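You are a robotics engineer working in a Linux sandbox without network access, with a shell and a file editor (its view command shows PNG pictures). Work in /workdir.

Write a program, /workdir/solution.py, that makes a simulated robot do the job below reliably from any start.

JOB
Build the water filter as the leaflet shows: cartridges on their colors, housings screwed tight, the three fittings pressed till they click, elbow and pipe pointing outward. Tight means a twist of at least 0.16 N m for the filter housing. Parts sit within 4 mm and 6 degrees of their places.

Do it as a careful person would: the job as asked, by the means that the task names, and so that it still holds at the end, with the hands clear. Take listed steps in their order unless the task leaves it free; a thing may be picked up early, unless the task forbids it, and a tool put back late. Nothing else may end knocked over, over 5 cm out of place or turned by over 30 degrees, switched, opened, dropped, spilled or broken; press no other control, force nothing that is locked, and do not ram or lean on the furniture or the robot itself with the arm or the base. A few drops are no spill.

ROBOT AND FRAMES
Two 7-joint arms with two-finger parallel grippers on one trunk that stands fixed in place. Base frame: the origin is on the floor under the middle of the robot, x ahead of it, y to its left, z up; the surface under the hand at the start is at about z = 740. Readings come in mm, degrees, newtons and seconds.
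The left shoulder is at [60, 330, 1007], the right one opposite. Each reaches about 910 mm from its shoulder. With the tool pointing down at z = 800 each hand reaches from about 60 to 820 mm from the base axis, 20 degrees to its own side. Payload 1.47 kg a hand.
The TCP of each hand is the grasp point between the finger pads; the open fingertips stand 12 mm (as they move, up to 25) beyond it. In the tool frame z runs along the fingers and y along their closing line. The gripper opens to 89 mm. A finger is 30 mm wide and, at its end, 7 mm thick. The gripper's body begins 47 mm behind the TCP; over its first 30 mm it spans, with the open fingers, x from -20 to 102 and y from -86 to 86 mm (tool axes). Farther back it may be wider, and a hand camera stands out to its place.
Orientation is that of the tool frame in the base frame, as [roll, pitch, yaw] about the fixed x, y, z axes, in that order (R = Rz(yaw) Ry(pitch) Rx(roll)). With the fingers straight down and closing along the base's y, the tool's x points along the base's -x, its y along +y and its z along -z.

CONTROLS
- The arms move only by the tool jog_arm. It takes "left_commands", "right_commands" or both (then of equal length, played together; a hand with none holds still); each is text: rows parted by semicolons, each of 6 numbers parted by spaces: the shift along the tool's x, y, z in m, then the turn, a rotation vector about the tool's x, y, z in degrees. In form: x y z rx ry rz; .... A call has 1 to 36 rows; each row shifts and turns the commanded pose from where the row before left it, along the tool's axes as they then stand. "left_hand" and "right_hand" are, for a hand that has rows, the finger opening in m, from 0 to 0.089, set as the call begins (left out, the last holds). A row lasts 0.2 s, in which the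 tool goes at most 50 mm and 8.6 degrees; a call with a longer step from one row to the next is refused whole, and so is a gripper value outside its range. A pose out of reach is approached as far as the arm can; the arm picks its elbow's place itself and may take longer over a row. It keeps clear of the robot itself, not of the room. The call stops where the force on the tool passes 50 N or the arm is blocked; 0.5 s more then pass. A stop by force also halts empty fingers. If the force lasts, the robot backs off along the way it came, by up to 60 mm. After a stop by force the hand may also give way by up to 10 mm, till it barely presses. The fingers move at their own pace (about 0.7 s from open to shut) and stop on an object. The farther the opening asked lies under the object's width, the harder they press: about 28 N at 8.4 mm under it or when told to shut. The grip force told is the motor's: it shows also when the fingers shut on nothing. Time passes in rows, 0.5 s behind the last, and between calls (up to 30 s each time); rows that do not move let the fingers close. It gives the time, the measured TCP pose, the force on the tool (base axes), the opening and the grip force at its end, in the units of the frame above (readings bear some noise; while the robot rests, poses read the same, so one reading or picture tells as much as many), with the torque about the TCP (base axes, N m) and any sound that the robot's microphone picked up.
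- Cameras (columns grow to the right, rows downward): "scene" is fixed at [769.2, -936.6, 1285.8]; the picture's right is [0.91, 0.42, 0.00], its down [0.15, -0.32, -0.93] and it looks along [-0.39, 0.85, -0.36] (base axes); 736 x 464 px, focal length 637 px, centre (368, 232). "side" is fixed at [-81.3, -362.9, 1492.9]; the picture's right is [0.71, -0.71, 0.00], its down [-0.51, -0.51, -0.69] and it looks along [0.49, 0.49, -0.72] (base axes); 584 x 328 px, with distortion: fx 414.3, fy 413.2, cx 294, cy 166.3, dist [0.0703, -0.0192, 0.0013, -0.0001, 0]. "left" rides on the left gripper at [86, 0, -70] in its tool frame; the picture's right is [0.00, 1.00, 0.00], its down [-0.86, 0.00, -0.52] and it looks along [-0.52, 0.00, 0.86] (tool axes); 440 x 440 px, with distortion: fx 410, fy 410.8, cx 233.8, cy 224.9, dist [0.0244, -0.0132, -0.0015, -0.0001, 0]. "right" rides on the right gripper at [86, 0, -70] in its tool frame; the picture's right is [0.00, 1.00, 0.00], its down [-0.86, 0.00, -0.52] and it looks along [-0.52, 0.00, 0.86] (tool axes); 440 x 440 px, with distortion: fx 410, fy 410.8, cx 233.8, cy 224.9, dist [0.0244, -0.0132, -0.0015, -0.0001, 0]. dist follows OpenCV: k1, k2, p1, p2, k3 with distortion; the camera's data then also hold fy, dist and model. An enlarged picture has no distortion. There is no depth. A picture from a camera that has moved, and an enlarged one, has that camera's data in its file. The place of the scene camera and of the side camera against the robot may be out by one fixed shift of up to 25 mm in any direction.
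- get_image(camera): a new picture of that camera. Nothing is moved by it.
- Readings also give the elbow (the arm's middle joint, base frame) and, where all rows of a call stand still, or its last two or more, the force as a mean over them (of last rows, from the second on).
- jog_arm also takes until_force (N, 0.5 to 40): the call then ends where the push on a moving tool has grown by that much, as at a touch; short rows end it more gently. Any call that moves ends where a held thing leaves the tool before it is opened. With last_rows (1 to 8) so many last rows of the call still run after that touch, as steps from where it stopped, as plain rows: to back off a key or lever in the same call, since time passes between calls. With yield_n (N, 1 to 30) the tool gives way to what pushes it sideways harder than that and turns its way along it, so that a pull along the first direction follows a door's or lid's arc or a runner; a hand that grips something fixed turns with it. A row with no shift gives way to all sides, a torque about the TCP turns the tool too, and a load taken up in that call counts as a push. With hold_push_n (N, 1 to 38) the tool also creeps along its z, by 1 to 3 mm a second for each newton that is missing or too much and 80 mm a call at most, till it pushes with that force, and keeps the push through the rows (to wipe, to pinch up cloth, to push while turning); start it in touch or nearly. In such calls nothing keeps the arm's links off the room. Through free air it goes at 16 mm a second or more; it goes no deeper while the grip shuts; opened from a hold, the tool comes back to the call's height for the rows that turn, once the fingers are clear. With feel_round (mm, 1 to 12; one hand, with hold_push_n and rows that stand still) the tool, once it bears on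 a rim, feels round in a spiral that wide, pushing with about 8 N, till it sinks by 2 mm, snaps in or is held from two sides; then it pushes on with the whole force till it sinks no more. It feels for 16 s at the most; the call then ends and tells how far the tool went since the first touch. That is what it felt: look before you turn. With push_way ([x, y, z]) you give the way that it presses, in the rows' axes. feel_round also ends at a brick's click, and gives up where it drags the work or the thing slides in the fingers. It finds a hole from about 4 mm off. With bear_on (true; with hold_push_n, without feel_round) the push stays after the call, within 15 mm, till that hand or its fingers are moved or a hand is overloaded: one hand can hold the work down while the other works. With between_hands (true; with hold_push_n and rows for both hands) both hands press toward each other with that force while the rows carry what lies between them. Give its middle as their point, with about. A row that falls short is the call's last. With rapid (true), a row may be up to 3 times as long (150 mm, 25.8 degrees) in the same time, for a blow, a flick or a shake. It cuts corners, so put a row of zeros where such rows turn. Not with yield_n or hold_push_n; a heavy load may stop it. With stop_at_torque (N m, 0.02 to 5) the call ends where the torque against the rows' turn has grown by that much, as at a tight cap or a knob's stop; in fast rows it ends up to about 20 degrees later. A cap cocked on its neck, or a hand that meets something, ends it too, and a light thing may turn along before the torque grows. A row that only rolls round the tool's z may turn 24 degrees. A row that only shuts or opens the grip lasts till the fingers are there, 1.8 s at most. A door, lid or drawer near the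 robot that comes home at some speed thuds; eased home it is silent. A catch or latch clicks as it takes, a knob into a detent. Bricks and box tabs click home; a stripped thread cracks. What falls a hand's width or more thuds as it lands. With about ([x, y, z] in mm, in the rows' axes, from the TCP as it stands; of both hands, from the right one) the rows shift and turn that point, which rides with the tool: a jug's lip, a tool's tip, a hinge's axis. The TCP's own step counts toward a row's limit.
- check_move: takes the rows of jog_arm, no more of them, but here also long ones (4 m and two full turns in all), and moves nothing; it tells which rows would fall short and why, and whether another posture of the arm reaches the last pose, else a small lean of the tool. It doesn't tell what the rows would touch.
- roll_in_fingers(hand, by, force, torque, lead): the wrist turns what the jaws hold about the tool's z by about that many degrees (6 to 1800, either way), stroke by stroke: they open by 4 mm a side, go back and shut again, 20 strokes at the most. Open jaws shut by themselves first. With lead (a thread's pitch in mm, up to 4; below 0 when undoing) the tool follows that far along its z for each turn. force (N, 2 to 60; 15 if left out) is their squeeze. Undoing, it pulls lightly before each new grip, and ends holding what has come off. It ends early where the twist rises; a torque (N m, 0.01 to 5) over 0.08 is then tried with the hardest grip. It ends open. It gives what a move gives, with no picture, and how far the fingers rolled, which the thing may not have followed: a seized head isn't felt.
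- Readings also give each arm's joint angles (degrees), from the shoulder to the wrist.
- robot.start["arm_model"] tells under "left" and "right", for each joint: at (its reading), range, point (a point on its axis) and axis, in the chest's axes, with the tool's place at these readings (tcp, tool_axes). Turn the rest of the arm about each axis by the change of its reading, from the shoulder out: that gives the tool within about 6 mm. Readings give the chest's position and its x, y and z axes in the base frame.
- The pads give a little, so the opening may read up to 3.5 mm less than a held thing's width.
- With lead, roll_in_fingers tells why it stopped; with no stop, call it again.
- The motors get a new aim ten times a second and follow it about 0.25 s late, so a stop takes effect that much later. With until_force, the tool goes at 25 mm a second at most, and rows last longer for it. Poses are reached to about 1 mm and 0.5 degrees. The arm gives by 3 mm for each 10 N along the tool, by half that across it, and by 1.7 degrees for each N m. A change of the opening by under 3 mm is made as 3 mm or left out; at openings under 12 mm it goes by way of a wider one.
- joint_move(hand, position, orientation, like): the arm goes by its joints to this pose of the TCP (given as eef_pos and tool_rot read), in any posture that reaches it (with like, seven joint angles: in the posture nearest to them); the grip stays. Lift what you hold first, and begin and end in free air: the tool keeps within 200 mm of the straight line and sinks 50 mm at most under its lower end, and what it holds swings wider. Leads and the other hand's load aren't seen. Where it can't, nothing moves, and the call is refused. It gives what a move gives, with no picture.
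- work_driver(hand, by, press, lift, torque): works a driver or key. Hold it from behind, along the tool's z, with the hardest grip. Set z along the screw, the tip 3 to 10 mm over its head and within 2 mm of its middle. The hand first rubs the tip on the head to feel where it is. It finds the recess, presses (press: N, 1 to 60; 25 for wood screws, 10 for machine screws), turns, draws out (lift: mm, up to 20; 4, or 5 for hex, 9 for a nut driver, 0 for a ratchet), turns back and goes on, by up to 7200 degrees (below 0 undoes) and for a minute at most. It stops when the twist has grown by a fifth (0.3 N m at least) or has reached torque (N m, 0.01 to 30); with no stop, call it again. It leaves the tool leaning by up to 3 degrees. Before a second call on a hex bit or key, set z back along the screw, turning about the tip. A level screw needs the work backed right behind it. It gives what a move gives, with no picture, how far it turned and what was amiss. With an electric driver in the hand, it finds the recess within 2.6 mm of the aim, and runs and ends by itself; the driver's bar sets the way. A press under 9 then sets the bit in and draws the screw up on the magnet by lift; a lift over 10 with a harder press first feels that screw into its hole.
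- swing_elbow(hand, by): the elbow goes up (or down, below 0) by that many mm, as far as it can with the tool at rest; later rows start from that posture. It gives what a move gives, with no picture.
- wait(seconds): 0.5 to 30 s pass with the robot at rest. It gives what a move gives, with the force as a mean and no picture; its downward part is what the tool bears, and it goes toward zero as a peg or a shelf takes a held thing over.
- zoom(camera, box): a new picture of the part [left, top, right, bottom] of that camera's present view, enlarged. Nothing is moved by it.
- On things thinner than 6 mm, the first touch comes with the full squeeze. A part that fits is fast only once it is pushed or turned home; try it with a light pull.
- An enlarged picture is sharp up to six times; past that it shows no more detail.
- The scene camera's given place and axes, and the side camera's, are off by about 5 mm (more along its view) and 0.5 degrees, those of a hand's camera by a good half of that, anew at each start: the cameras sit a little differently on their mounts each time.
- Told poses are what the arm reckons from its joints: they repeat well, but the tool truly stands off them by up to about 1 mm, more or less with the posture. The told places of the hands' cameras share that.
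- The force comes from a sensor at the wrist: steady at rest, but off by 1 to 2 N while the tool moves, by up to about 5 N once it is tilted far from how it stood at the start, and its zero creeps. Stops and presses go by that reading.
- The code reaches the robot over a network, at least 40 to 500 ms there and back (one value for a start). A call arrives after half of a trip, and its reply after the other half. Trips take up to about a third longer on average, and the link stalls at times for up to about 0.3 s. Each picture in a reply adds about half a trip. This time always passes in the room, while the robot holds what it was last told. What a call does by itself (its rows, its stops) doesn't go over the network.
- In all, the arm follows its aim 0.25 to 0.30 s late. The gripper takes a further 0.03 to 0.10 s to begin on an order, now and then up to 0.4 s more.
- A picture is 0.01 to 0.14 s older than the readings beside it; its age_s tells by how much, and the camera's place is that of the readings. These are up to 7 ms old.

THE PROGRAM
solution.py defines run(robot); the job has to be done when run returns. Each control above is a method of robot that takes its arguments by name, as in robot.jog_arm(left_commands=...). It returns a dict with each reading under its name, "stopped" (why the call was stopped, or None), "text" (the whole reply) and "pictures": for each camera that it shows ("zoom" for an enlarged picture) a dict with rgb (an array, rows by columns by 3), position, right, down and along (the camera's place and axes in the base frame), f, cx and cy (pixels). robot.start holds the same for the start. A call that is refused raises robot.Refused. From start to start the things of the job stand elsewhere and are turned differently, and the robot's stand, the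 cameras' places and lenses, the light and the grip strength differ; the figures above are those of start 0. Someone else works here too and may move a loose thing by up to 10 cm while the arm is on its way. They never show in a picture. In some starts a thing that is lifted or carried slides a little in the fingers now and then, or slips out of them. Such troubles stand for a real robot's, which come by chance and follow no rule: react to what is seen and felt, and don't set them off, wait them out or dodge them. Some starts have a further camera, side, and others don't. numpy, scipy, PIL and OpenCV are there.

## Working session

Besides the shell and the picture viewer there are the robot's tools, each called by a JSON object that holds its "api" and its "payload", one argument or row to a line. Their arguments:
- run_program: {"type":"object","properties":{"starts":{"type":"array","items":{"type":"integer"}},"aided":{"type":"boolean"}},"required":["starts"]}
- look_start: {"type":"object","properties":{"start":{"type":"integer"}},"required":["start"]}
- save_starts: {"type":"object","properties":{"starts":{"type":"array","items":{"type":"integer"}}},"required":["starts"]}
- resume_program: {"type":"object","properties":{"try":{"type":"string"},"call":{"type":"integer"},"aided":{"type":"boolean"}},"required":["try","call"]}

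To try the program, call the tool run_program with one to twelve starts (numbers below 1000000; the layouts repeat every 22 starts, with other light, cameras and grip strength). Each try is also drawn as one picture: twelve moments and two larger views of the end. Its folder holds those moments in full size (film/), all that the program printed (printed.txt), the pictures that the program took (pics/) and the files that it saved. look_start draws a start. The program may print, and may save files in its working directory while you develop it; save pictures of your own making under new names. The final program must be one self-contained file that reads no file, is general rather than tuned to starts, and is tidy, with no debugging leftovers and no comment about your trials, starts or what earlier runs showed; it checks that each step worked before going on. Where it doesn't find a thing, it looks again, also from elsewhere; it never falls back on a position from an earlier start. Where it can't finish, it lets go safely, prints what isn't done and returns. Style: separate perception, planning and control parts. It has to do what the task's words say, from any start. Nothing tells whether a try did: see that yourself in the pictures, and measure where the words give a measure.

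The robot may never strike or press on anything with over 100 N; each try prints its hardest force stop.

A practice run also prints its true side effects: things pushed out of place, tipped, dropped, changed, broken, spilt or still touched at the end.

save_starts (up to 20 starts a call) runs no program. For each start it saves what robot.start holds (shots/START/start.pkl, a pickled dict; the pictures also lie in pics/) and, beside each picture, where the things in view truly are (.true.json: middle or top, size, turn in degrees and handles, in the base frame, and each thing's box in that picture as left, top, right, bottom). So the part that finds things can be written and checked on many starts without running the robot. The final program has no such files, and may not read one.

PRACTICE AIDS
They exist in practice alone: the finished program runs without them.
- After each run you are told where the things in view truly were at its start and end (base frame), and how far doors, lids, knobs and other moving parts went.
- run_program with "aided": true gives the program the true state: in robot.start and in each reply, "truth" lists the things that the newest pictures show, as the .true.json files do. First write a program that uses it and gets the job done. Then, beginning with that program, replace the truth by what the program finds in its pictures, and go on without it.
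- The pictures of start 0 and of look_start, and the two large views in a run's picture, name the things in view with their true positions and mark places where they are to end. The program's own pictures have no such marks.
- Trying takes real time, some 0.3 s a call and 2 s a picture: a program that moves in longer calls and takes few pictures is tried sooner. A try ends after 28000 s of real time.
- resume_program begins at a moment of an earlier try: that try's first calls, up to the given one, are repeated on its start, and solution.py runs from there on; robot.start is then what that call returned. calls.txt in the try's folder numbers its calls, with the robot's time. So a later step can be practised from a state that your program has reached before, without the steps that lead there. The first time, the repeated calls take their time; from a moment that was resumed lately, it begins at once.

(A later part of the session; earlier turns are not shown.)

```bash
cd /workdir && cat src/70_skills.py
```

```text
# =============================================================================
# Control: handling the parts
# =============================================================================

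TIGHT = 0.24            # N m, with a margin over what the job asks
TIGHT_ENOUGH = 0.20     # N m, where the pads slip before they get to that
STROKE = 300.0          # the longest turn in one grip
THREAD_TURN = 360 * THREAD_LENGTH / THREAD_LEAD
OVERSHOOT = 7.0         # how far past a part's place the hand feels for the bottom
PECK = 2.5              # how far to the side a part is tried that stands on top of its pin
PRESS_LIMIT = 46.0      # N
STIFFNESS = np.array([6.7, 6.7, 3.3])       # N per mm, of an arm with its fingers down


class Hands:
    """Picks, places, turns and presses, and checks each of these."""

    def __init__(self, world, planner, motion, scout):
        self.world, self.planner, self.motion, self.scout = world, planner, motion, scout

    @contextmanager
    def trying(self, reach):
        """Has the planner shun this reach if what is done with it goes wrong."""
        try:
            yield
        except Setback:
            self.planner.failed.append((reach.arm, reach.tool))
            raise

    def approach(self, thing, reach):
        """Takes the hand to where it has a close look at the part; gives the tool's pose to go to."""
        arm, grasp = reach.arm, reach.grasp
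        with self.trying(reach):
            self.motion.travel(arm, reach.posture(reach.tool @ shift(0, 0, -APPROACH)), grasp.opening)
            thing.pose = reach.pose
            self.scout.confirm(thing, [arm.look()])
        tool = self.planner.adapted(thing, reach)
        if tool is None:
            raise Setback(f"the {thing.kind.name} lies otherwise than planned for")
        arm.move(tool @ shift(0, 0, 10 - APPROACH))
        return tool

    def grip(self, thing, reach):
        """Brings the fingers round the part and shuts them."""
        arm, grasp = reach.arm, reach.grasp
        tool = self.approach(thing, reach)
        with self.trying(reach):
            arm.feel(tool, 5)
            if np.linalg.norm(arm.pose[:3, 3] - tool[:3, 3]) > 4:
                arm.back_off(grasp.opening)
                raise Bump(f"the hand met something on its way to the {thing.kind.name}")
            arm.set_opening(0)
            if not -4.5 < arm.opening - grasp.width < 3:
                arm.back_off(grasp.opening)
                thing.doubted = True
                raise Setback(f"the fingers didn't close on the {thing.kind.name} as planned")
        if not thing.mounted:
            sideways = arm.pose[:3, 1]
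            thing.pose = shift(sideways * (sideways @ (arm.pose - tool)[:3, 3])) @ thing.pose

    def carry(self, thing, move):
        """Takes the part up, brings it to the move's target and lets go of it."""
        arm = move.pick.arm
        self.grip(thing, move.pick)
        arm.hold(thing, thing.pose, move.pick.grasp)
        thing.refuted, thing.inspected = [], False
        if arm.move(shift(0, 0, LIFT) @ arm.pose, stride=12):
            raise Bump(f"the {thing.kind.name} didn't come up")
        with self.trying(move.place):
            self.place(move.place, move.target)

    def place(self, reach, target):
        """Sets the held part down at the target, and checks it if that is on the base."""
        arm, thing, base = reach.arm, reach.arm.load, self.world.base
        self.motion.travel(arm, reach.posture(shift(0, 0, target.entry + HOVER) @ reach.tool))
        if arm.feel(shift(0, 0, target.entry + POISE) @ reach.tool, 4, slow=0):
            arm.move(shift(0, 0, 15) @ arm.pose)
        seat = inverse(base.pose) @ reach.pose
        for attempt in range(3):
            view = arm.look()
            arm.hold(thing, fit_held(thing.kind, thing.pose, view), arm.grasp)
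            if target.entry:
                self.scout.confirm_base(view)
            pose = base.pose @ seat if target.entry else reach.pose
            if thing.kind.round or target.headings and pose[2, 2] > 0.5:
                pose = pose @ turn(Z, heading((inverse(pose) @ thing.pose)[:3, 0]))
            if self._lower(arm, pose, target, search=attempt > 0):
                break
            arm.move(shift(0, 0, target.entry + POISE) @ pose @ arm.grasp.pose, stride=10)
        else:
            raise Bump(f"the {thing.kind.name} doesn't go down to its place")
        arm.back_off(reach.grasp.opening)
        thing.mounted = target.entry > 0
        thing.pose = pose if thing.mounted else self.world.settled(thing.kind, pose)
        if thing.mounted:
            self.scout.confirm(thing, [arm.look()])

    def _lower(self, arm, pose, target, search):
        """Lowers the held part to the pose and tells if it got there.

        If asked to search, it tries places around while the part stands on top, and feels round in the mouth.
        """
        tool = pose @ arm.grasp.pose
        around = [PECK * level(heading(tool[:3, 1]) + angle) for angle in (90, -90, 0, 180)]
        height = max(arm.pose[2, 3] - tool[2, 3] - 5, target.entry + 12)
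        for aside in (0, *around, 0):
            arm.move(shift(aside + height * Z) @ tool)
            touched = arm.feel(shift(aside - OVERSHOOT * Z) @ tool, target.touch, stride=target.touch / 4.5,
                               slow=min(target.entry, 25) + 6 + OVERSHOOT)
            lack = arm.pose[2, 3] - tool[2, 3]
            if target.entry and not touched:
                return False
            if not (search and target.entry) or lack <= target.slack:
                return lack <= target.slack
            if abs(lack - target.entry) > 1.8:
                break
            height = lack + 4
            arm.move(shift(0, 0, 4) @ arm.pose)
        arm.jog([arm.pose] * 2, hold_push_n=8, feel_round=4, push_way=(-arm.pose[2, :3]).tolist())
        return arm.pose[2, 3] - tool[2, 3] <= target.slack

    def withdraw(self, arm):
        """Takes the hand out to where it is clear of things: upward with a load, else backward."""
        points = apply(arm.pose, np.vstack(hand_points(round(arm.opening))))
        way = -arm.pose[:3, 2]
        if arm.load:
            points, way = np.vstack([points, arm.load.points]), Z
        room = Room(self.world, [arm.load, *(thing for thing in self.world.parts if thing.doubted)])
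        steps = np.arange(0, 121, 15)[:, None] * way
        clear = room.clearance(points + steps[:, None]) > 12
        if clear.argmax():
            arm.move(shift(steps[clear.argmax()]) @ arm.pose, stride=10)

    def put_aside(self, arm):
        """Sets the held part down on a clear spot, or failing that right under the hand."""
        thing = arm.load
        for target in self.planner.stopovers(thing, thing.middle):
            reaches = self.planner.places(thing, [arm.grasp], target, [arm])
            if reaches and arm.load:
                try:
                    return self.place(min(reaches, key=lambda reach: reach.cost), replace(target, slack=SAG))
                except Setback as setback:
                    print(setback)
        if arm.load:
            arm.feel(shift(0, 0, TABLE_TOP - 5 - thing.points[:, 2].min()) @ arm.pose, 4)
            thing.doubted = True
            arm.back_off(arm.grasp.opening)

    def shove(self, thing, reach, way):
        """Pushes a part along what it rests on, slowly."""
        arm, tool = reach.arm, self.approach(thing, reach)
        with self.trying(reach):
            if arm.feel(tool, 5):
                raise Bump(f"the hand met something on its way to the {thing.kind.name}")
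        arm.feel(shift(way) @ tool, 8, slow=SHOVE)
        thing.pose, thing.doubted = arm.pose @ inverse(reach.grasp.pose), True
        arm.move(shift(-6 * unit(way)) @ arm.pose)
        arm.back_off(0)

    def align(self, thing, pose):
        """Turns a fitting on its pin toward the heading of the pose."""
        found = self.planner.aligning(thing, thing.pose, pose)
        if found is None:
            thing.mounted = thing.fast
            raise Setback(f"no hand gets at the {thing.kind.name} to turn it")
        reach, stroke = found
        self.grip(thing, reach)
        stroke += wrap(heading(reach.pose[:3, 0]) - heading(thing.pose[:3, 0]))
        arm, centre = reach.arm, thing.pose[:3, 3]
        done = arm.wind(centre, stroke, stop_at_torque=0.15 if thing.fast else 0.4)
        thing.pose = turn(Z, done, centre) @ thing.pose
        arm.back_off(reach.grasp.opening)
        self.scout.confirm(thing, [arm.look()])

    def screw(self, thing):
        """Turns the housing down its thread, stroke by stroke, till it is tight.

        One that goes tight too soon sits cocked, and is undone again.
        """
        found = self.planner.turning(thing, thing.pose, -STROKE)
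        if found is None:
            raise Setback("no hand gets at the housing to turn it")
        reach, stroke = found
        self.grip(thing, reach)
        arm, centre, opening = reach.arm, thing.pose[:3, 3], reach.grasp.opening
        start, twist = arm.pose, 0.0
        while True:
            done, felt = self._tighten(arm, centre, stroke)
            thing.wound, twist = thing.wound - done, max(twist, felt)
            if twist >= TIGHT or thing.wound > 1.7 * THREAD_TURN or done > -10:
                break
            self._regrip(arm, centre, -done, start, opening)
        thing.fast = twist >= TIGHT_ENOUGH and thing.wound > 0.75 * THREAD_TURN
        if twist >= TIGHT_ENOUGH and not thing.fast:
            arm.wind(centre, -done, THREAD_LEAD)
            for _ in range(int((thing.wound + done + 180) / -stroke) + 1):
                self._regrip(arm, centre, stroke, turn(Z, stroke, centre) @ start, opening)
                arm.wind(centre, -stroke, THREAD_LEAD)
        arm.back_off(opening)
        if not thing.fast:
            thing.wound, thing.doubted, self.world.base.doubted = 0.0, True, True
            self.planner.failed.append((arm, reach.tool))
            raise Setback("the housing's thread didn't take")
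        thing.pose = shift(0, 0, self.world.base.pose[2, 3] - thing.pose[2, 3]) @ thing.pose
        self.scout.confirm(thing, [arm.look()])

    def _tighten(self, arm, centre, stroke):
        """One stroke, eased out once the twist rises; gives how far it went and the greatest twist."""
        idle = arm.idle_twist()
        done = arm.wind(centre, stroke, THREAD_LEAD, stop_at_torque=0.1)
        twist = arm.torque[2] - idle
        for _ in range(10):
            if twist >= TIGHT or done < stroke + 3:
                break
            done += arm.wind(centre, -3)
            twist = max(twist, arm.torque[2] - idle)
        return done, twist

    def _regrip(self, arm, centre, angle, tool, opening):
        """Lets go, turns the hand by the angle to the tool pose, and grips again."""
        arm.set_opening(opening)
        arm.wind(centre, angle, THREAD_LEAD)
        arm.move(tool)
        arm.set_opening(0)

    def press(self, thing, pose):
        """Pushes a fitting down its pin till it clicks, unless a close look shows it askew of the pose."""
        reach = self.planner.pressing(thing)
        if reach is None:
            raise Setback(f"no hand gets at the {thing.kind.name} to press it")
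        arm, grasp, rig = reach.arm, reach.grasp, reach.arm.rig
        tool = self.approach(thing, reach)
        if thing.askew(pose) > 3.5:
            return
        if grasp.width:
            arm.feel(shift(0, 0, 3) @ tool, 5)
            arm.set_opening(0)
        arm.rest()
        idle = arm.force
        arm.feel(shift(0, 0, -4) @ tool, 5)
        for _ in range(14):
            *sideways, push = arm.force - idle
            if "snap" in rig.sounds or push > PRESS_LIMIT - 2:
                break
            relief = np.array([*sideways, -min(7, 0.8 * (PRESS_LIMIT - push))])
            arm.move(shift(relief / STIFFNESS) @ arm.pose, stride=1)
        arm.move(shift((arm.force - idle) / STIFFNESS + 2 * Z) @ arm.pose, stride=3)
        arm.back_off(grasp.opening)
        thing.fast = "snap" in rig.sounds
        self.scout.confirm(thing, [arm.look()])
        if not thing.fast:
            self.planner.failed.append((arm, reach.tool))
            raise Setback(f"the {thing.kind.name} didn't click")
```

```bash
cd /workdir && cat src/65_scout.py src/60_control.py
```

```text
# =============================================================================
# Control: looking around
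# =============================================================================

SURVEY_HEIGHT = 1230.0
SURVEY_SPOTS = {"right": [(340, -30), (620, -30), (620, -260), (340, -260)],
                "left": [(340, 430), (620, 430), (620, 200), (340, 200)]}
SURVEY_OFFSETS = [(0, 0, 0), (-60, 70, -60), (50, -70, -40)]


class Scout:
    """Takes the hands' cameras to where they are needed, and keeps the world up to date."""

    def __init__(self, world, planner, motion):
        self.world, self.planner, self.motion = world, planner, motion

    def survey(self, offset=(0, 0, 0)):
        """Pictures of the whole table from above."""
        views = []
        for arm in self.planner.arms[::-1]:
            for spot in SURVEY_SPOTS[arm.hand]:
                tool = camera_tool(np.add((*spot, SURVEY_HEIGHT), offset), -Z, -X)
                joints, costs = solve_postures(arm.chain, self.planner.room(arm), tool[None], ())
                if costs[0] < np.inf:
                    views += self._views_from(arm, joints[0])
        return views

    def look_at(self, point, reach):
        """Two pictures of the point from that far: one from above and one aslant."""
        views = []
        for slant, azimuths in ((0, (0,)), (28, range(0, 360, 45))):
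            found = self.planner.lookout(point, reach, slant, azimuths)
            if found:
                views += self._views_from(*found)
        return views

    def _views_from(self, arm, joints):
        """A picture from this posture, or none if the arm doesn't get there."""
        try:
            self.motion.travel(arm, joints, FULL_OPENING)
        except OutOfReach:
            return []
        return [arm.look()]

    def take_stock(self):
        """Finds what is on the table; parts that show poorly are noted for a closer look."""
        world, views = self.world, self.survey()
        for arm in self.planner.arms:
            calibrate(arm.camera, [view for view in views if view.camera is arm.camera])
        offsets = SURVEY_OFFSETS[1:]
        while not self._detect(world.board, views):
            if not offsets:
                raise Setback("the board can't be found")
            views += self.survey(offsets.pop(0))
        world.table_edge = find_table_edge(world.board.pose, views)
        self._detect(world.leaflet, views)
        for thing in (world.base, *world.parts):
            thing.doubted = self._detect(thing, views) < SURE_RATING or thing.leans

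    def read_colours(self):
        """The colours of the sockets, from a closer look at the base."""
        base = self.world.base
        if base.doubted:
            self.locate(base)
        views = self.look_at(base.middle, 400)
        self.confirm(base, views)
        return socket_colours(self.world, views)

    def review(self):
        """Checks that all loose things are still where they were."""
        world, views = self.world, self.survey()
        for thing in world.things(but=(world.board, world.holder, world.leaflet)):
            if not thing.mounted:
                thing.doubted |= track(world, thing, views)[0] < LEAST_RATING

    def confirm(self, thing, views):
        """Refits a thing to close pictures; a setback if they don't show it there, or in that attitude."""
        world, kind = self.world, thing.kind
        score, pose = track_mounted(world, thing, thing.pose, views) if thing.mounted else track(world, thing, views)
        thing.doubted = True
        if score < LEAST_RATING * (0.75 if thing.inspected else 1):
            thing.refuted.append(thing.pose)
            raise Setback(f"the {kind.name} isn't where it was")
        if kind in PARTS and not (thing.mounted or thing.inspected):
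            merit, rival = detect(world, thing, views, search_area(world, thing, thing.middle, 25))
            if merit > score + 0.06 and mismatch(kind, pose, rival) > 4:
                raise Setback(f"the {kind.name} needs a second look")
        world.put(thing, pose)

    def confirm_base(self, view):
        """The same for the base, of which a picture may show too little to count against it."""
        world, base = self.world, self.world.base
        if view.shows(apply(base.pose, BASE.shape.spots), world.solids(but=(base,))).sum() >= 3:
            return self.confirm(base, [view])
        score, pose = track(world, base, [view])
        if score >= SURE_RATING:
            world.put(base, pose)

    def locate(self, thing, seat=None):
        """Looks for a thing around where it was and in its seat, then over the whole table."""
        if thing.pose is not None:
            if thing.mounted:
                seat = thing.pose
            else:
                thing.pose = self.world.settled(thing.kind, thing.pose)
            if self._locate_near(thing, 150, seat):
                return
        for offset in SURVEY_OFFSETS:
            views = self.survey(offset)
            for _ in range(2):
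                if not self._detect(thing, views, least=0.8 * LEAST_RATING):
                    break
                if self._locate_near(thing, 40, seat):
                    return
                thing.refuted.append(thing.pose)
        thing.refuted = []
        if thing is not self.world.base:
            thing.pose, thing.doubted = None, False
        raise Setback(f"the {thing.kind.name} can't be found")

    def _locate_near(self, thing, reach, seat):
        middle, thing.mounted = thing.middle, False
        views = self.look_at(middle, 250 + reach + thing.kind.shape.solids[0].reach / 2)
        if not views:
            return False
        score, pose = (0.0, None) if seat is None else track_mounted(self.world, thing, seat, views)
        if self._detect(thing, views, middle, reach, max(LEAST_RATING, score + 0.1)):
            thing.inspected = thing.kind in PARTS
            return True
        if score >= LEAST_RATING:
            self.world.put(thing, pose)
            thing.mounted = True
        return thing.mounted

    def _detect(self, thing, views, middle=None, reach=None, least=LEAST_RATING):
        """Puts the thing where the pictures show it best; gives its rating, or 0 if that is too low."""
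        score, pose = detect(self.world, thing, views, search_area(self.world, thing, middle, reach))
        if score < least:
            return 0.0
        self.world.put(thing, pose)
        return score

# =============================================================================
# Control: the arms
# =============================================================================

class Setback(Exception):
    """Something went wrong that a fresh look and another try may mend."""


class Refusal(Setback):
    """The robot didn't take a call."""


class OutOfReach(Setback):
    """The arm can't get to a posture."""


class Bump(Setback):
    """The hand met something that it didn't know of."""


class Rig:
    """The link to the robot, with its newest readings and the sounds heard so far."""

    def __init__(self, robot):
        self.robot, self.reading, self.sounds = robot, dict(robot.start), []
        chest = make_pose(np.array(self.reading["chest axes"]).T, self.reading["chest position"])
        self.arms = [Arm(self, hand, Chain(self.reading["arm_model"][hand], chest)) for hand in HANDS]

    def call(self, control, **arguments):
        try:
            reply = getattr(self.robot, control)(**arguments)
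        except self.robot.Refused as refusal:
            raise Refusal(f"{control} was refused: {refusal}") from refusal
        self.reading.update(reply)
        self.sounds += [str(reply["heard"])] if reply.get("heard") else []
        return reply


class Arm:
    """One arm with its gripper and its camera; all poses are given in the base frame."""

    def __init__(self, rig, hand, chain):
        self.rig, self.hand, self.chain, self.camera = rig, hand, chain, Camera()
        self.load = self.grasp = None       # the part that the hand carries, and how
        side = np.sign(chain.shoulder[1])
        aside = shift(chain.shoulder + (230, side * 110, 115)) @ turn(Z, 180 + side * 25) @ FINGERS_DOWN
        self.parking = chain.postures(aside[None])[0][0]

    def _read(self, name):
        return np.array(self.rig.reading[f"{self.hand}_{name}"], float)

    @property
    def pose(self):
        rotation = Rotation.from_euler("xyz", self._read("tool_rot"), degrees=True)
        return make_pose(rotation.as_matrix(), self._read("eef_pos"))

    @property
    def joints(self):
        return np.radians(self._read("joint angles"))

    @property
    def opening(self):
        return float(np.clip(self._read("opening"), 0, FULL_OPENING))

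    @property
    def force(self):
        return self._read("contact_force")

    @property
    def torque(self):
        return self._read("torque")

    def hold(self, thing, pose, grasp):
        """Notes that the fingers hold a part that is in this pose now."""
        self.load, self.grasp = thing, replace(grasp, pose=inverse(pose) @ self.pose, width=self.opening)
        thing.pose = pose

    def _command(self, control, **arguments):
        """Calls a control that moves and keeps track of the load; tells why it was stopped, if it was."""
        stopped = self.rig.call(control, **arguments)["stopped"]
        if self.load is not None:
            thing = self.load
            thing.pose = self.pose @ inverse(self.grasp.pose)
            if stopped or self.opening < self.grasp.width - 6:
                self.rest()
            if self.opening < 3:
                self.load, thing.doubted = None, True
                raise Setback(f"the {thing.kind.name} slipped out of the fingers")
            if self.opening < self.grasp.width - 6:
                self.grasp = replace(self.grasp, width=self.opening)
                raise Setback(f"the {thing.kind.name} shifted in the fingers")
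        return stopped

    def jog(self, poses, opening=None, **options):
        """Plays one row for each pose; tells why that was stopped, if it was."""
        if opening is not None:
            options[f"{self.hand}_hand"] = opening / 1000
        steps = [inverse(before) @ after for before, after in itertools.pairwise([self.pose, *poses])]
        rows = [" ".join(f"{number:.6f}" for number in
                         np.r_[step[:3, 3] / 1000, np.degrees(rotation_vector(step[:3, :3]))]) for step in steps]
        for end in reversed(range(len(rows), 0, -36)):
            options[f"{self.hand}_commands"] = ";".join(rows[max(end - 36, 0):end])
            stopped = self._command("jog_arm", **options)
            if stopped:
                return stopped
        return None

    def move(self, target, stride=20.0, **options):
        """Goes straight to the target, by at most `stride` mm a row."""
        return self.jog(straight(self.pose, target, stride), **options)

    def feel(self, target, force, slow=10.0, stride=1.7):
        """Goes toward the target till it meets this force, by short strides over the last `slow` mm.

        Tells whether it met the force.
        """
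        self.rest()
        idle, way = self.force, np.linalg.norm(target[:3, 3] - self.pose[:3, 3])
        near = shift(min(slow, way) * unit(self.pose[:3, 3] - target[:3, 3])) @ target
        stopped = self.jog(straight(self.pose, near, 5.0) + straight(near, target, stride), until_force=force)
        return bool(stopped) or np.linalg.norm(self.force - idle) > 0.8 * force

    def wind(self, centre, angle, lead=0.0, **options):
        """Turns about the vertical through the centre, anticlockwise from above; tells how far it got."""
        start = self.pose
        angles = np.linspace(0, angle, int(np.ceil(abs(angle) / 8.4)) + 1)[1:]
        self.jog([shift(0, 0, lead * part / 360) @ turn(Z, part, centre) @ start for part in angles], **options)
        return wrap(heading((self.pose @ inverse(start))[:3, 0]) - angle / 2) + angle / 2

    def swing(self, joints):
        """Goes to a posture by the joints; a refused leg is halved, and at last played as rows."""
        tool = self.chain.forward(joints)[0][0]
        angles = Rotation.from_matrix(tool[:3, :3]).as_euler("xyz", degrees=True)
        try:
            return self._command("joint_move", hand=self.hand, position=tool[:3, 3].tolist(),
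                                 orientation=angles.tolist(), like=np.degrees(joints).tolist())
        except Refusal:
            if np.degrees(np.abs(joints - self.joints).max()) > 25:
                return self.swing((self.joints + joints) / 2) or self.swing(joints)
            poses = [self.pose, *self.chain.forward(np.linspace(self.joints, joints, 4)[1:])[0]]
            return self.jog([pose for pair in itertools.pairwise(poses) for pose in straight(*pair, 30.0)])

    def back_off(self, opening):
        """Opens the fingers and draws the hand back along its own axis."""
        self.load = None
        self.set_opening(opening)
        self.move(self.pose @ shift(0, 0, -APPROACH), stride=10)

    def set_opening(self, opening):
        self.jog([self.pose], opening)

    def rest(self):
        self.rig.call("wait", seconds=0.5)

    def idle_twist(self):
        """The torque about the vertical that the resting hand reads."""
        twists = []
        for _ in range(3):
            self.rest()
            twists.append(self.torque[2])
        return np.median(twists)

    def look(self):
        """A picture from the resting hand."""
        self.rest()
        reply = self.rig.call("get_image", camera=self.hand)
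        return View(reply["pictures"][self.hand], self.camera, self.pose, self.opening)


class Motion:
    """Takes one hand at a time over the table, while the other waits at the side."""

    def __init__(self, planner):
        self.planner = planner

    def travel(self, arm, joints, opening=None):
        """Swings the arm to a posture; an empty hand ends there at the given opening."""
        for other in self.planner.arms:
            if other is not arm:
                self.park(other)
        self.planner.active = arm
        self._swing(arm, joints, opening)

    def park(self, arm):
        if np.abs(arm.joints - arm.parking).max() > 0.15:
            self._swing(arm, arm.parking)

    def _swing(self, arm, joints, opening=None):
        room = self.planner.room(arm, (arm.load,), parked=False)
        if opening is not None and opening < arm.opening - 3:
            if room.clearance(apply(arm.pose, hand_points(round(opening))[0])[None])[0] > 3:
                arm.set_opening(opening)
        load = None if arm.load is None else apply(inverse(arm.pose), arm.load.points)
        stops = route(arm.chain, room, arm.joints, joints, arm.opening, load)
        if stops is None:
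            raise OutOfReach(f"the {arm.hand} arm has no free way")
        for stop in stops:
            stopped = arm.swing(stop)
            if stopped:
                raise Bump(f"the {arm.hand} arm was stopped on its way: {stopped}")
            if np.linalg.norm((arm.pose - arm.chain.forward(stop)[0][0])[:3, 3]) > 12:
                raise OutOfReach(f"the {arm.hand} arm fell short")
        if opening is not None and abs(opening - arm.opening) > 2:
            arm.set_opening(opening)
```

```bash
cd /workdir && cat src/45_finder.py
```

```text
# =============================================================================
# Perception: the model of the table, and finding things on it
# =============================================================================

LEAST_RATING = 0.36     # a thing that the pictures show less well than this isn't there
SURE_RATING = 0.5


@dataclass(eq=False)
class Thing:
    kind: Kind
    pose: np.ndarray = None         # None while it isn't known where the thing is
    mounted: bool = False           # it sits in its place on the base
    wound: float = 0.0              # how far it has been screwed down
    fast: bool = False              # it is tight or has clicked
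    doubted: bool = False           # it has to be looked for before it is handled
    inspected: bool = False         # it has been looked at from two sides since it was last handled
    refuted: list = field(default_factory=list)     # poses that a closer look didn't bear out

    @property
    def solids(self):
        return [solid.moved(self.pose) for solid in self.kind.shape.solids]

    @property
    def points(self):
        return apply(self.pose, self.kind.shape.points)

    @property
    def middle(self):
        return apply(self.pose, self.kind.shape.middle)

    @property
    def leans(self):
        return mismatch(self.kind, self.pose, nearest_rest(self.kind, self.pose)) > 2.5

    def askew(self, pose):
        """How far the upright thing is turned from the heading of a pose, if it has a heading."""
        return 0.0 if self.kind.round else abs(wrap(heading(pose[:3, 0]) - heading(self.pose[:3, 0])))


class World:
    """Where the things are believed to be."""

    def __init__(self):
        self.board, self.leaflet, self.base = Thing(BOARD), Thing(LEAFLET), Thing(BASE)
        self.holder, self.parts = Thing(HOLDER), [Thing(kind) for kind in PARTS]
        self.table_edge = 0.0       # the x at which the table begins

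    def loads(self, thing):
        """The parts that are mounted on a thing."""
        return [part for part in self.parts if part.mounted and thing is self.base]

    def put(self, thing, pose):
        """Notes where a thing is, and so where the things are that it carries."""
        if thing is self.board:
            self.holder.pose = pose @ shift(PIPE_HOLDER)
        for part in self.loads(thing):
            part.pose = pose @ inverse(thing.pose) @ part.pose
        thing.pose, thing.doubted = pose, False

    def things(self, but=()):
        return [thing for thing in (self.board, self.holder, self.leaflet, self.base, *self.parts)
                if thing.pose is not None and thing not in but]

    def solids(self, but=()):
        """What stands on the table and on the board, the board's own holders included."""
        return [solid for thing in self.things(but) for solid in thing.solids[thing is self.board:]]

    def appearance(self, thing):
        """The thing's kind as it looks with what is mounted on it, and the solids that may hide it."""
        kind, loads = thing.kind, self.loads(thing)
        if loads:
            kind = replace(kind, shape=kind.shape.carrying(
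                [(part.kind.shape, inverse(thing.pose) @ part.pose) for part in loads]))
        return kind, self.solids(but=(thing, *loads))

    def floor(self, points, kind):
        """The height of the table, the board, the base's plate or a socket's rim under the points."""
        height = np.where(points[..., 0] < self.table_edge, TABLE_TOP - 60, TABLE_TOP)
        for top, half in ((self.board, BOARD_HALF), (self.base, BASE_HALF)):
            if kind.name in (top.kind.name, LEAFLET.name):
                break
            if top.pose is not None:
                local = apply(inverse(top.pose), points)[..., :2]
                height = np.where((np.abs(local) <= half).all(-1), top.pose[2, 3], height)
                for socket in SOCKETS if top is self.base else ():
                    height += NECK_HEIGHT * (np.abs(np.linalg.norm(local - socket[:2], axis=-1) - 22.5) < 2.5)
        return height

    def plausibility(self, thing, pose):
        """0 for a pose off the table or inside another thing; less than 1 if it is unlikely."""
        if thing is self.board:
            return 1.0
        points = apply(pose, thing.kind.shape.points)
        centre, others = points.mean(0), self.things(but=(thing, self.board, self.holder, *self.loads(thing)))
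        gaps = np.min([np.full(len(points), 99.0), *(solid.distance(points) for other in others
                                                     for solid in other.solids[:1 if other is self.base else None])], 0)
        inside = gaps < -4
        for housing in (other for other in others if other.kind is HOUSING):
            inside &= HOUSING_BORE.moved(housing.pose).distance(points) > 0
        if inside.mean() > 0.03 or centre[0] < self.table_edge - 3:
            return 0.0
        contacts = np.float32(points[(gaps < 4) | (points[:, 2] - self.floor(points, thing.kind) < 4), :2])
        borne = len(contacts) and cv2.pointPolygonTest(cv2.convexHull(contacts), centre[:2].tolist(), True) > -12
        doubts = sum(mismatch(thing.kind, pose, other) < 12 for other in thing.refuted)
        doubts += any(angle_between(pose[2, :3], rest[2, :3]) < 45 for rest in thing.kind.rare_rests)
        return (1.0 if borne else 0.8) * 0.75 ** doubts

    def settled(self, kind, pose):
        """The pose raised or lowered till the thing touches what is under it."""
        points = apply(pose, kind.shape.points)
        return shift(0, 0, (self.floor(points, kind) - points[:, 2]).max()) @ pose

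    def straddles(self, kind, pose):
        """Whether the thing lies across a step."""
        return np.ptp(self.floor(apply(pose, kind.shape.points), kind)) > 1

    def tipped(self, kind, pose):
        """The pose into which a part that lies across a step is tilted by its weight."""
        centre = apply(pose, kind.shape.centroid)
        for span in (21, 7, 2.3, 0.8):
            angles = np.linspace(-span, span, 5)
            poses = np.array([turn(X, a, centre) @ turn(Y, b, centre) @ pose for a in angles for b in angles])
            points = apply(poses, thinned(kind.shape.skin, 1500))
            rises = (self.floor(points, kind) - points[..., 2]).max(1)
            pose = poses[rises.argmin()]
        return shift(0, 0, rises.min()) @ pose


class Evidence:
    """A picture prepared for trying very many poses against it."""

    DIRECTIONS = 8

    def __init__(self, view, colour, screens, tolerance):
        self.view, self.colour = view, view.likeness(colour)
        rows, columns = np.gradient(view.tones(1.0) * np.float32([0.7, 1, 1]), axis=(0, 1))
        xx, yy, xy = (columns ** 2).sum(2), (rows ** 2).sum(2), (rows * columns).sum(2)
        strength = (xx + yy) / (xx + yy + 0.035 ** 2)
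        along = np.arctan2(2 * xy, xx - yy) + np.pi
        self.scale = view.focal / (view.eye[2] - TABLE_TOP)
        pixels = tolerance * self.scale
        disc = cv2.getStructuringElement(cv2.MORPH_ELLIPSE, (2 * round(0.6 * pixels) + 1,) * 2)
        self.edges = np.stack([cv2.GaussianBlur(cv2.dilate(
            np.float32(strength * ramp(np.cos(along - angle), 0.2, 0.9)), disc), (0, 0), pixels / 2)
            for angle in np.linspace(0, 2 * np.pi, self.DIRECTIONS, False)])
        self.clear = np.ones(self.colour.shape, np.uint8)
        for screen in [*view.fingers, *screens]:
            outline, depth = view.project(screen.surface(screen.reach / 3))
            if (depth > 20).any():
                cv2.fillConvexPoly(self.clear, cv2.convexHull(np.int32(outline[depth > 20])), 0)
        self.clear[[0, -1]] = self.clear[:, [0, -1]] = 0

    def _locate(self, places, offsets):
        pose, view = self.view.pose, self.view
        local = (np.float32((places - pose[:3, 3]) @ pose[:3, :3]).T[:, :, None]
                 + np.float32(offsets @ pose[:3, :3]).T[:, None])
        rays = local[:2] / np.maximum(local[2], 1)
        column, row = (np.clip(rays[k] * view.focal + np.float32(view.centre[k] + 0.5), 0,
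                               view.size[k] - 1).astype(np.int32) for k in (0, 1))
        return rays, row, column

    def colour_at(self, places, offsets):
        """For each place, the sum of the colour's likeness at the offsets, and how many show."""
        _, row, column = self._locate(places, offsets)
        clear = self.clear[row, column]
        return np.array([(self.colour[row, column] * clear).sum(1), clear.sum(1)])

    def busy_at(self, places, offset, radius):
        """For each place, how full of edges the picture is around the offset."""
        size = 2 * round(radius * self.scale) + 1
        _, row, column = self._locate(places, offset)
        return cv2.blur(self.edges.max(0) * self.clear, (size, size))[row, column][:, 0]

    def edges_at(self, places, offsets, tangents):
        """The same for the strength of edges that run along the tangents."""
        rays, row, column = self._locate(places, offsets)
        x, y, z = np.float32(tangents @ self.view.pose[:3, :3]).T
        angle = np.arctan2(y - rays[1] * z, x - rays[0] * z)
        direction = np.rint(angle * (self.DIRECTIONS / np.pi)).astype(np.int32) % self.DIRECTIONS
        clear = self.clear[row, column]
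        return np.array([(self.edges[direction, row, column] * clear).sum(1), clear.sum(1)])


@dataclass
class Search:
    """Where to look for a thing's middle, and how finely."""
    low: np.ndarray
    high: np.ndarray
    step: float = 3.0
    headings: np.ndarray = field(default_factory=lambda: np.arange(0, 360, 10))

    def around(self, point, reach):
        return replace(self, low=np.maximum(self.low, point - reach), high=np.minimum(self.high, point + reach))


def search_area(world, thing, middle=None, reach=None):
    """The search for a thing around a point, or else wherever it may stand."""
    if thing is world.board:
        return Search(np.array([250, -200, 0]), np.array([750, 350, 0]), 10, np.arange(-100, -79, 2))
    board = world.board.pose[:3, 3]
    if thing is world.leaflet:
        return Search(board + (185, -500, 0), board + (450, 400, 0), 4, np.arange(-130, -49, 3))
    search = Search(board + (-200, -560, 0), board + (400, 560, 0))
    if thing is world.base:
        search = replace(search, step=6, headings=np.arange(0, 360, 6))
    return search if middle is None else search.around(middle, reach)


def propose(world, kind, rests, views, search, screens, count=16):
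    """The likeliest rough poses of a thing, out of all places, rests and headings."""
    shape = kind.shape
    grid = np.stack(np.meshgrid(*(np.arange(low, high, search.step) for low, high
                                  in zip(search.low[:2], search.high[:2])), [0]), -1).reshape(-1, 3)
    grid[:, 2] = world.floor(grid, kind)
    evidence = [Evidence(view, kind.colour, screens, search.step) for view in views]
    found = []
    for rest in rests:
        key = min(shape.spots, key=lambda spot: np.linalg.norm(spot - shape.middle))
        rest = shift(*-apply(rest, key)[:2], -apply(rest, shape.points)[:, 2].min()) @ rest
        key = apply(rest, key)[None]
        places = grid if kind is BOARD else grid[promising(evidence, grid, key, kind)]
        near = [(item, item.view.shows(places + key, border=-30 - 0.4 * np.ptp(shape.points, axis=0).max()))
                for item in evidence]
        marks = thinned(np.stack(shape.edges(apply(inverse(rest), (0, -1, 450))), 1), 60)
        spots = thinned(shape.spots, 20)
        period = 1 if kind.round and abs(rest[2, 2]) > 0.9 else 180 if kind.reversible else 360
        for angle in search.headings[search.headings < period]:
            pose = turn(Z, angle) @ rest
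            edge, colour = np.zeros((2, 2, len(places)))
            for item, shown in near:
                colour[:, shown] += item.colour_at(places[shown], apply(pose, spots))
                edge[:, shown] += item.edges_at(places[shown], apply(pose, marks[:, 0]),
                                                marks[:, 1] @ pose[:3, :3].T)
            score = (edge[0] / (edge[1] + 0.25 * len(marks))
                     * (0.2 + colour[0] / (colour[1] + 0.1 * len(spots))))
            found += [(score[k], shift(places[k]) @ pose) for k in np.argsort(-score)[:12]]
    chosen = []
    for _, pose in sorted(found, key=lambda entry: -entry[0]):
        if len(chosen) < count and all(mismatch(kind, pose, other) > 3 * search.step for other in chosen):
            chosen.append(pose)
    return chosen


def promising(evidence, grid, key, kind):
    """The places where the colour shows; for a thing of no hue, edges have to be near too."""
    keep = np.zeros(len(grid), bool)
    for item in evidence:
        hopeful = item.colour_at(grid, key)[0] > 0.3
        if kind.colour not in HUES:
            hopeful &= item.busy_at(grid, key, 0.12 * np.ptp(kind.shape.points, axis=0).max()) > 0.25
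        keep |= hopeful
    return keep


def mismatch(kind, pose, other):
    """How far apart two poses put the ends of a thing, alike ends counting as the same."""
    low, high = kind.shape.points.min(0), kind.shape.points.max(0)
    ends = [low[2] * Z, high[2] * Z] + ([] if kind.round else [high[0] * X + high[2] * Z, low])
    here, there = apply(pose, ends), apply(other, ends)
    return min(np.linalg.norm(here - there[::way], axis=1).max()
               for way in ((1, -1) if kind.reversible else (1,)))


def colour_support(colour, spots, views, screens=()):
    """The share of the visible spots that have this colour."""
    values = []
    for view in views:
        shown = view.shows(spots, screens)
        if shown.any():
            values += list(sample(view.likeness(colour), view.project(spots[shown])[0][None])[0])
    return float(np.mean(values or [0]))


def rating(kind, pose, views, screens=()):
    """From 0 to 1, how well the pictures show this thing in this pose."""
    support, count = edge_support(kind.shape, pose, views, screens)
    covers = [solid.moved(pose) for solid in kind.shape.covers]
    colour = colour_support(kind.colour, apply(pose, kind.shape.spots), views, [*screens, *covers])
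    return support * count / (count + 10) * (0.25 + 0.75 * colour)


def refine(world, kind, pose, views, screens, spreads):
    """Fits a thing that rests on something: as its weight lays it if the pictures agree, else leaning."""
    def fit(resting, sink, lean, rounds=len(spreads), start=None):
        belief = Belief(resting, (20, 20, sink, lean, lean, 30))
        return fit_pose(kind.shape, belief, views, spreads[-rounds:], screens, start)

    flat = world.settled(kind, nearest_rest(kind, pose))
    if kind not in PARTS:
        return fit(flat, 0.001, 0.001)
    leaning = fit(pose, 6, 12)
    lowered = world.settled(kind, leaning)
    if abs(lowered[2, 3] - leaning[2, 3]) < 9:
        leaning = fit(lowered, 1.0, 12, 2, leaning)
    points, straddles = apply(leaning, kind.shape.points), world.straddles(kind, leaning)
    propped = straddles or any(solid.distance(points).min() < 4 for solid in screens)
    fits = [(leaning, 0.0), (fit(flat, 0.2, 0.3), 0.05 if propped else 0.2)]
    if straddles:
        fits.append((fit(world.tipped(kind, fit(world.tipped(kind, pose), 0.7, 2)), 0.7, 2, 3), 0.07))
    return max(fits, key=lambda entry: edge_support(kind.shape, entry[0], views, screens)[0] + entry[1])[0]


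def nearest_rest(kind, pose):
    """The pose tipped by the least angle into an attitude in which the thing rests."""
    turns = []
    for rest in kind.rests + kind.rare_rests + (UPTURNED,) * kind.reversible:
        up = pose[:3, :3] @ rest[2, :3]
        if kind.round and abs(rest[2, 2]) < 0.5:
            up = unit(Z - pose[:3, 2] * pose[2, 2] + 1e-6 * pose[:3, 0])
        turns.append((angle_between(up, Z), np.cross(up, Z) + 1e-12))
    angle, axis = min(turns, key=lambda entry: entry[0])
    return turn(axis, angle, apply(pose, kind.shape.middle)) @ pose


def leaning_rests(kind):
    """Attitudes in which a part may lie with one end or one side propped up."""
    lying = [rest for rest in kind.rests if abs(rest[2, 2]) < 0.5]
    angles = (18, 40, 65) if kind.reversible else (18, -18, 40, -40, -65, 65)
    pitched = [turn(np.cross(rest[:3, 2], Z), angle) @ rest for rest in lying for angle in angles]
    rolled = [rest @ turn(Z, angle) for rest in lying for angle in (25, -25) if not kind.round]
    return pitched + rolled


def detect(world, thing, views, search):
    """The thing's best pose in the pictures, with its rating; known things are left out."""
    kind, screens = world.appearance(thing)
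    known = world.solids(but=(thing, world.board, *world.loads(thing)))
    known.append(Box((-500, -1000, TABLE_TOP - 1), (world.table_edge, 1000, TABLE_TOP)))

    def best_of(best, poses):
        for pose in poses:
            pose = refine(world, kind, pose, views, screens, (1.5 * search.step, 3, 2, 1.2, 1))
            score = rating(kind, pose, views, screens) * world.plausibility(thing, pose)
            best = max(best, (score, pose), key=lambda entry: entry[0])
        return best

    best = 0.0, None
    for rests in (kind.rests, kind.rare_rests, leaning_rests(kind)):
        if rests and best[0] < SURE_RATING:
            earlier, best = best, best_of(best, propose(world, kind, rests, views, search, known))
            while earlier[0] + 0.02 < best[0] < 0.7:
                earlier, best = best, best_of(best, jostled(kind, best[1]))
        if rests is kind.rare_rests and best[0] >= LEAST_RATING:
            search = search.around(apply(best[1], kind.shape.middle), 70)
    return best


def jostled(kind, pose):
    """Poses a little beside this one, from which a fit that got stuck may do better."""
    middle = apply(pose, kind.shape.middle)
    return [shift(2.5 * level(way)) @ turn(Z, angle, middle) @ pose
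            for way, angle in zip(range(0, 360, 45), itertools.cycle((4, -4, 0)))]


def find_table_edge(board, views):
    """The x of the table's near edge: where the pictures change most on the way off the board."""
    found = []
    for view, along in itertools.product(views, range(-400, 401, 50)):
        start = apply(board, (along, -BOARD_HALF[1] - 7, -BOARD_THICKNESS))
        strip = start - np.arange(0, 70, 0.5)[:, None, None] * X + np.arange(-10, 11, 2)[:, None] * Y
        if view.shows(strip.reshape(-1, 3)).all():
            profile = sample(view.tones(1.0), view.project(strip)[0]).mean(1)
            found.append(strip[2 + np.linalg.norm(profile[4:] - profile[:-4], axis=1).argmax(), 0, 0])
    return float(np.median(found or [board[0, 3] - BOARD_HALF[1] - 30]))


CLOSE_SPREADS = (4, 2.5, 1.5, 1.0, 0.6)


def track(world, thing, views):
    """The pose of the base or of a loose part near the one believed, with its rating."""
    kind, screens = world.appearance(thing)
    if kind in PARTS:
        pose = refine(world, kind, thing.pose, views, screens, CLOSE_SPREADS)
    else:
        pose = fit_pose(kind.shape, Belief(thing.pose, (2, 2, 0.001, 0.001, 0.001, 0.6)), views,
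                        CLOSE_SPREADS, screens)
    return rating(kind, pose, views, screens), pose


def track_mounted(world, thing, seat, views):
    """The pose of a part that should sit in this seat, with its rating; 0 if it is beside it."""
    kind, screens = thing.kind, world.solids(but=(thing, world.base))
    pose = fit_pose(kind.shape, Belief(seat, (1.5, 1.5, 1, 1.5, 1.5, 10)), views, CLOSE_SPREADS[1:], screens)
    return rating(kind, pose, views, screens) * (np.linalg.norm((pose - seat)[:2, 3]) < 3.5), pose


def fit_held(kind, pose, view):
    """Where the part in the hand is: as it was gripped, or slid or swung if that fits clearly better."""
    closing, pads = view.tool[:3, 1], apply(view.tool, 8 * Z)
    down = unit(closing * closing[2] - Z)
    axes, hinge = np.c_[np.cross(closing, down), closing, down], apply(inverse(pose), pads)
    cases = [(0.0, (0.7, 0.6, 0.4, 0.6, 1.5, 3), pose)]
    cases += [(0.12, (0.7, 0.6, 20, 0.6, 1.5, 3), shift(way * down) @ pose) for way in range(-5, 44, 6)]
    cases += [(0.05, (1.0, 0.6, 1.0, 0.6, 15, 3), turn(closing, angle, pads) @ pose)
              for angle in (5, -5, 12, -12, 22, -22, 33, -33)]
    cases += [(0.17, (10, 0.6, 10, 0.6, 15, 3), shift(axes @ (aside, 0, way)) @ turn(closing, angle, pads) @ pose)
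              for aside, way, angle in itertools.product((-7, 7), (-7, 7, 18), (-16, 0, 16))]
    fits = [(fit_pose(kind.shape, Belief(pose, sigma, axes, hinge), [view], CLOSE_SPREADS[not doubt:], start=start),
             doubt) for doubt, sigma, start in cases]
    return max(fits, key=lambda fit: edge_support(kind.shape, fit[0], [view])[0] - fit[1])[0]


def socket_colours(world, views):
    """The colours of the sockets' floors, from IN to OUT."""
    screens = world.solids(but=(world.base,))
    ring = 13.5 * np.array([level(angle) for angle in range(0, 360, 20)])
    match = {(k, colour): colour_support(colour, apply(world.base.pose, socket + ring), views, screens)
             for k, socket in enumerate(SOCKETS) for colour in CARTRIDGES}
    return max(itertools.permutations(CARTRIDGES), key=lambda order: sum(map(match.get, enumerate(order))))
```

```bash
cd /workdir && cat src/40_vision.py
```

```text
# =============================================================================
# Perception: pictures and the fitting of edges
# =============================================================================

HUES = {"blue": (130, 30, 0.4), "green": (-160, 35, 0.16), "red": (-24, 16, 0.5),
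        "orange": (-63, 12, 0.6), "yellow": (-83, 9, 0.7)}    # angle, width, least chroma


class Camera:
    """How a hand's camera really sits, and which tones grey things have in its pictures."""

    def __init__(self):
        self.correction = np.eye(4)
        self.grey = np.array([5.1, 0, 0], np.float32)


class View:
    """One picture of a hand's camera, freed of distortion."""

    def __init__(self, picture, camera, tool, opening):
        self.camera, self.tool, self.opening = camera, tool, opening
        self.focal, self.centre = picture["f"], np.array([picture["cx"], picture["cy"]]) - 0.5
        self.rgb, self.size = picture["rgb"], np.array(picture["rgb"].shape[1::-1])
        if "dist" in picture:
            told, plain = (np.array([[self.focal, 0, self.centre[0]], [0, fy, self.centre[1]], Z])
                           for fy in (picture.get("fy", self.focal), self.focal))
            grid = cv2.initUndistortRectifyMap(told, np.array(picture["dist"], float), None, plain,
                                               tuple(self.size), cv2.CV_32FC1)
            self.rgb = cv2.remap(self.rgb, *grid, cv2.INTER_CUBIC, borderMode=cv2.BORDER_REPLICATE)
        self.fingers = [link.moved(tool) for link in finger_solids(round(opening))[:6]]
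        self._tones = {}

    @property
    def pose(self):
        return self.tool @ CAMERA_IN_TOOL @ self.camera.correction

    @property
    def eye(self):
        return self.pose[:3, 3]

    def project(self, points):
        """The points' pixels and depths."""
        pose = self.pose
        local = (points - pose[:3, 3]) @ pose[:3, :3]
        depth = np.maximum(local[..., 2], 1.0)
        return local[..., :2] * (self.focal / depth[..., None]) + self.centre, depth

    def shows(self, points, screens=(), border=4):
        """Which points lie in the picture, hidden by neither the fingers nor the screens."""
        pixels, _ = self.project(points)
        shown = ((pixels > border) & (pixels < self.size - 1 - border)).all(-1)
        if shown.any():
            eye, middle = self.eye, points[shown].mean(0)
            spread = np.linalg.norm(points[shown] - middle, axis=1).max()
            sight = Cylinder(eye, middle, spread)
            for screen in [*self.fingers, *screens]:
                if sight.distance(screen.centre) < screen.reach + spread:
                    shown &= ~screen.hides(points, eye)
        return shown

    def tones(self, blur):
        """Log brightness and two log colour ratios, so that shade changes only the first."""
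        if blur not in self._tones:
            smooth = cv2.GaussianBlur(self.rgb.astype(np.float32), (0, 0), blur)
            red, green, blue = np.log(smooth + 10).transpose(2, 0, 1)
            self._tones[blur] = np.dstack([(red + green + blue) / 3, red - green,
                                           blue - (red + green) / 2])
        return self._tones[blur]

    def likeness(self, colour):
        """For each pixel, from 0 to 1, how well it has this colour."""
        light, redness, blueness = (self.tones(1.0) - self.camera.grey).transpose(2, 0, 1)
        chroma = np.hypot(redness, blueness)
        if colour in HUES:
            angle, width, least = HUES[colour]
            off = np.abs(wrap(np.degrees(np.arctan2(blueness, redness)) - angle))
            return ramp(off, 1.6 * width, width) * ramp(chroma, 0.5 * least, least)
        bright = {"white": ramp(light, -1.2, -0.7), "black": ramp(light, -0.4, -0.9), "steel": 1}
        return bright[colour] * ramp(chroma, 0.45, 0.3) * (1 - 0.8 * self.likeness("green"))


def sample(image, pixels):
    """The image's values at an array of pixels of shape (rows, columns, 2)."""
    pixels = np.ascontiguousarray(pixels, np.float32)
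    return cv2.remap(image, pixels, None, cv2.INTER_LINEAR, borderMode=cv2.BORDER_REPLICATE)


@dataclass
class Matches:
    """A shape's edge points, each with the line in a picture on which it was found."""
    view: View
    points: np.ndarray
    normals: np.ndarray
    goals: np.ndarray
    strength: np.ndarray

    def misses(self, pose):
        """How far each point lies from its line, in mm, and how a world shift changes that."""
        points, camera = apply(pose, self.points), self.view.pose
        pixels, depth = self.view.project(points)
        local = (points - camera[:3, 3]) @ camera[:3, :3]
        slope = np.c_[self.normals, -(self.normals * local[:, :2]).sum(1) / depth]
        miss = (self.goals - (pixels * self.normals).sum(1)) * depth / self.view.focal
        return miss, slope @ camera[:3, :3].T, points


def match_edges(view, shape, pose, spread, screens=()):
    """Looks across each of the shape's edges for a step in the picture, about `spread` mm far."""
    if not view.shows(apply(pose, shape.fixed[::4, 0])).any():
        return None
    local, tangents = shape.edges(apply(inverse(pose), view.eye))
    shown = view.shows(apply(pose, local), screens)
    if shown.sum() < 6:
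        return None
    local, tangents = local[shown], tangents[shown]
    pixels, depth = view.project(apply(pose, local))
    along = unit(view.project(apply(pose, local + 0.1 * tangents))[0] - pixels)
    normals = np.c_[along[:, 1], -along[:, 0]]
    scale = view.focal / np.median(depth)
    width = max(spread * scale, 1.2)
    blur = float(min((0.7, 1.0, 1.6, 2.5), key=lambda blur: abs(blur - 0.2 * width)))
    pitch = max(0.5, blur / 2)
    offsets = np.arange(-np.ceil(2.5 * width / pitch) - 2, np.ceil(2.5 * width / pitch) + 3) * pitch
    across = pixels[:, None] + offsets[:, None] * normals[:, None]
    tones, lane = view.tones(blur), np.clip(0.6 * scale, 1.0, 3.0)
    profile = sum(sample(tones, across + k * lane * along[:, None]) for k in (-1, 0, 1)) / 3
    slope = (profile[:, 2:] - profile[:, :-2]) * np.array([0.7, 1, 1]) / (2 * pitch)
    step = np.linalg.norm(slope, axis=2) * 2.5 * np.hypot(blur, 0.9)
    before, middle, after = step[:, :-2], step[:, 1:-1], step[:, 2:]
    strength = middle ** 2 / (middle ** 2 + 0.12 ** 2) * (middle >= np.maximum(before, after))
    merit = strength * middle ** 0.3 * np.exp(-0.5 * (offsets[2:-2] / width) ** 2)
    best = np.arange(len(local)), merit.argmax(1)
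    bend = np.maximum(2 * middle[best] - before[best] - after[best], 1e-6)
    found = offsets[2:-2][best[1]] + pitch * np.clip(0.5 * (after - before)[best] / bend, -1, 1)
    return Matches(view, local, normals, (pixels * normals).sum(1) + found, strength[best])


@dataclass
class Belief:
    """A pose with its uncertainty along and about the axes of a frame (mm, then degrees)."""
    pose: np.ndarray
    sigma: tuple
    axes: np.ndarray = field(default_factory=lambda: np.eye(3))
    hinge: np.ndarray = None        # the point of the shape that it turns about, if not its middle

    def information(self):
        frame = np.kron(np.eye(2), self.axes)
        return frame @ np.diag(np.r_[self.sigma[:3], np.radians(self.sigma[3:])] ** -2.0) @ frame.T


def fit_pose(shape, belief, views, spreads, screens=(), start=None):
    """Lays the shape's edges on those in the pictures, looking less far in each round."""
    pose, prior = belief.pose if start is None else start, belief.information()
    hinge = shape.middle if belief.hinge is None else belief.hinge
    for spread in spreads:
        found = [m for m in (match_edges(v, shape, pose, spread, screens) for v in views) if m]
        for tolerance in (1.0, 0.7, 0.5):
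            pivot = apply(pose, hinge)
            normal, pull = prior.copy(), prior @ difference(belief.pose, pose, hinge)
            for matches in found:
                miss, slope, points = matches.misses(pose)
                rows = np.c_[slope, np.cross(points - pivot, slope)]
                noise = 0.3 + np.linalg.norm(pivot - matches.view.eye) / 300
                outlier = miss / (tolerance * max(spread, noise))
                weight = (matches.strength / (1 + outlier ** 2) ** 2
                          * min(1, 80 / len(miss)) / noise ** 2)
                normal += rows.T @ (rows * weight[:, None])
                pull += rows.T @ (miss * weight)
            pose = nudged(pose, np.linalg.solve(normal, pull), pivot)
    return pose


def edge_support(shape, pose, views, screens=()):
    """How well the pictures bear out the shape's edges in all its zones, and how many were tried.

    Edges that run in a rare direction, like the ends of a rod, count for more.
    """
    sums, counts = np.zeros((2, len(shape.zones)))
    for view in views:
        tolerance = 0.4 + np.linalg.norm(apply(pose, shape.middle) - view.eye) / 400
        matches = match_edges(view, shape, pose, tolerance, screens)
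        if matches:
            zone = np.linalg.norm(matches.points[:, None] - shape.zones, axis=2).argmin(1)
            rarity = 1 / (0.1 + ((matches.normals @ matches.normals.T) ** 2).mean(1))
            rarity /= rarity.mean()
            fit = matches.strength * np.exp(-0.5 * (matches.misses(pose)[0] / tolerance) ** 2)
            np.add.at(sums, zone, rarity * fit)
            np.add.at(counts, zone, rarity)
    if not counts.any():
        return 0.0, 0
    means = (sums + 0.5) / (counts + 2)
    return float(np.exp(np.average(np.log(means), weights=np.sqrt(counts)))), round(counts.sum())


def calibrate(camera, views):
    """Learns the camera's grey from the table, and its true place from the hand's own fingers."""
    tones = np.vstack([view.tones(1.0)[::5, ::5].reshape(-1, 3) for view in views])
    bright = tones[tones[:, 0] > np.percentile(tones[:, 0], 50)]
    plain = bright[(np.abs(bright[:, 1:] - [0.04, -0.1]) < [0.15, 0.3]).all(1)]
    if len(plain) > 100:
        camera.grey = np.median(plain, axis=0)

    camera.correction = np.eye(4)
    own = [copy.copy(view) for view in views]
    for view in own:
        view.tool, view.fingers = np.eye(4), []
    shape = finger_shape(np.median([view.opening for view in views]))
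    belief = Belief(np.eye(4), (3, 3, 3, 0.25, 0.25, 0.25))
    fits = [fit_pose(shape, belief, own, (2.5, 1.5, 0.8, 0.4), start=shift(offset))
            for offset in (0 * X, 3 * X, -3 * X, 3 * Y, -3 * Y, 4 * Z, -4 * Z)]
    seen = max(fits, key=lambda pose: edge_support(shape, pose, own))
    camera.correction = inverse(CAMERA_IN_TOOL) @ inverse(seen) @ CAMERA_IN_TOOL
```

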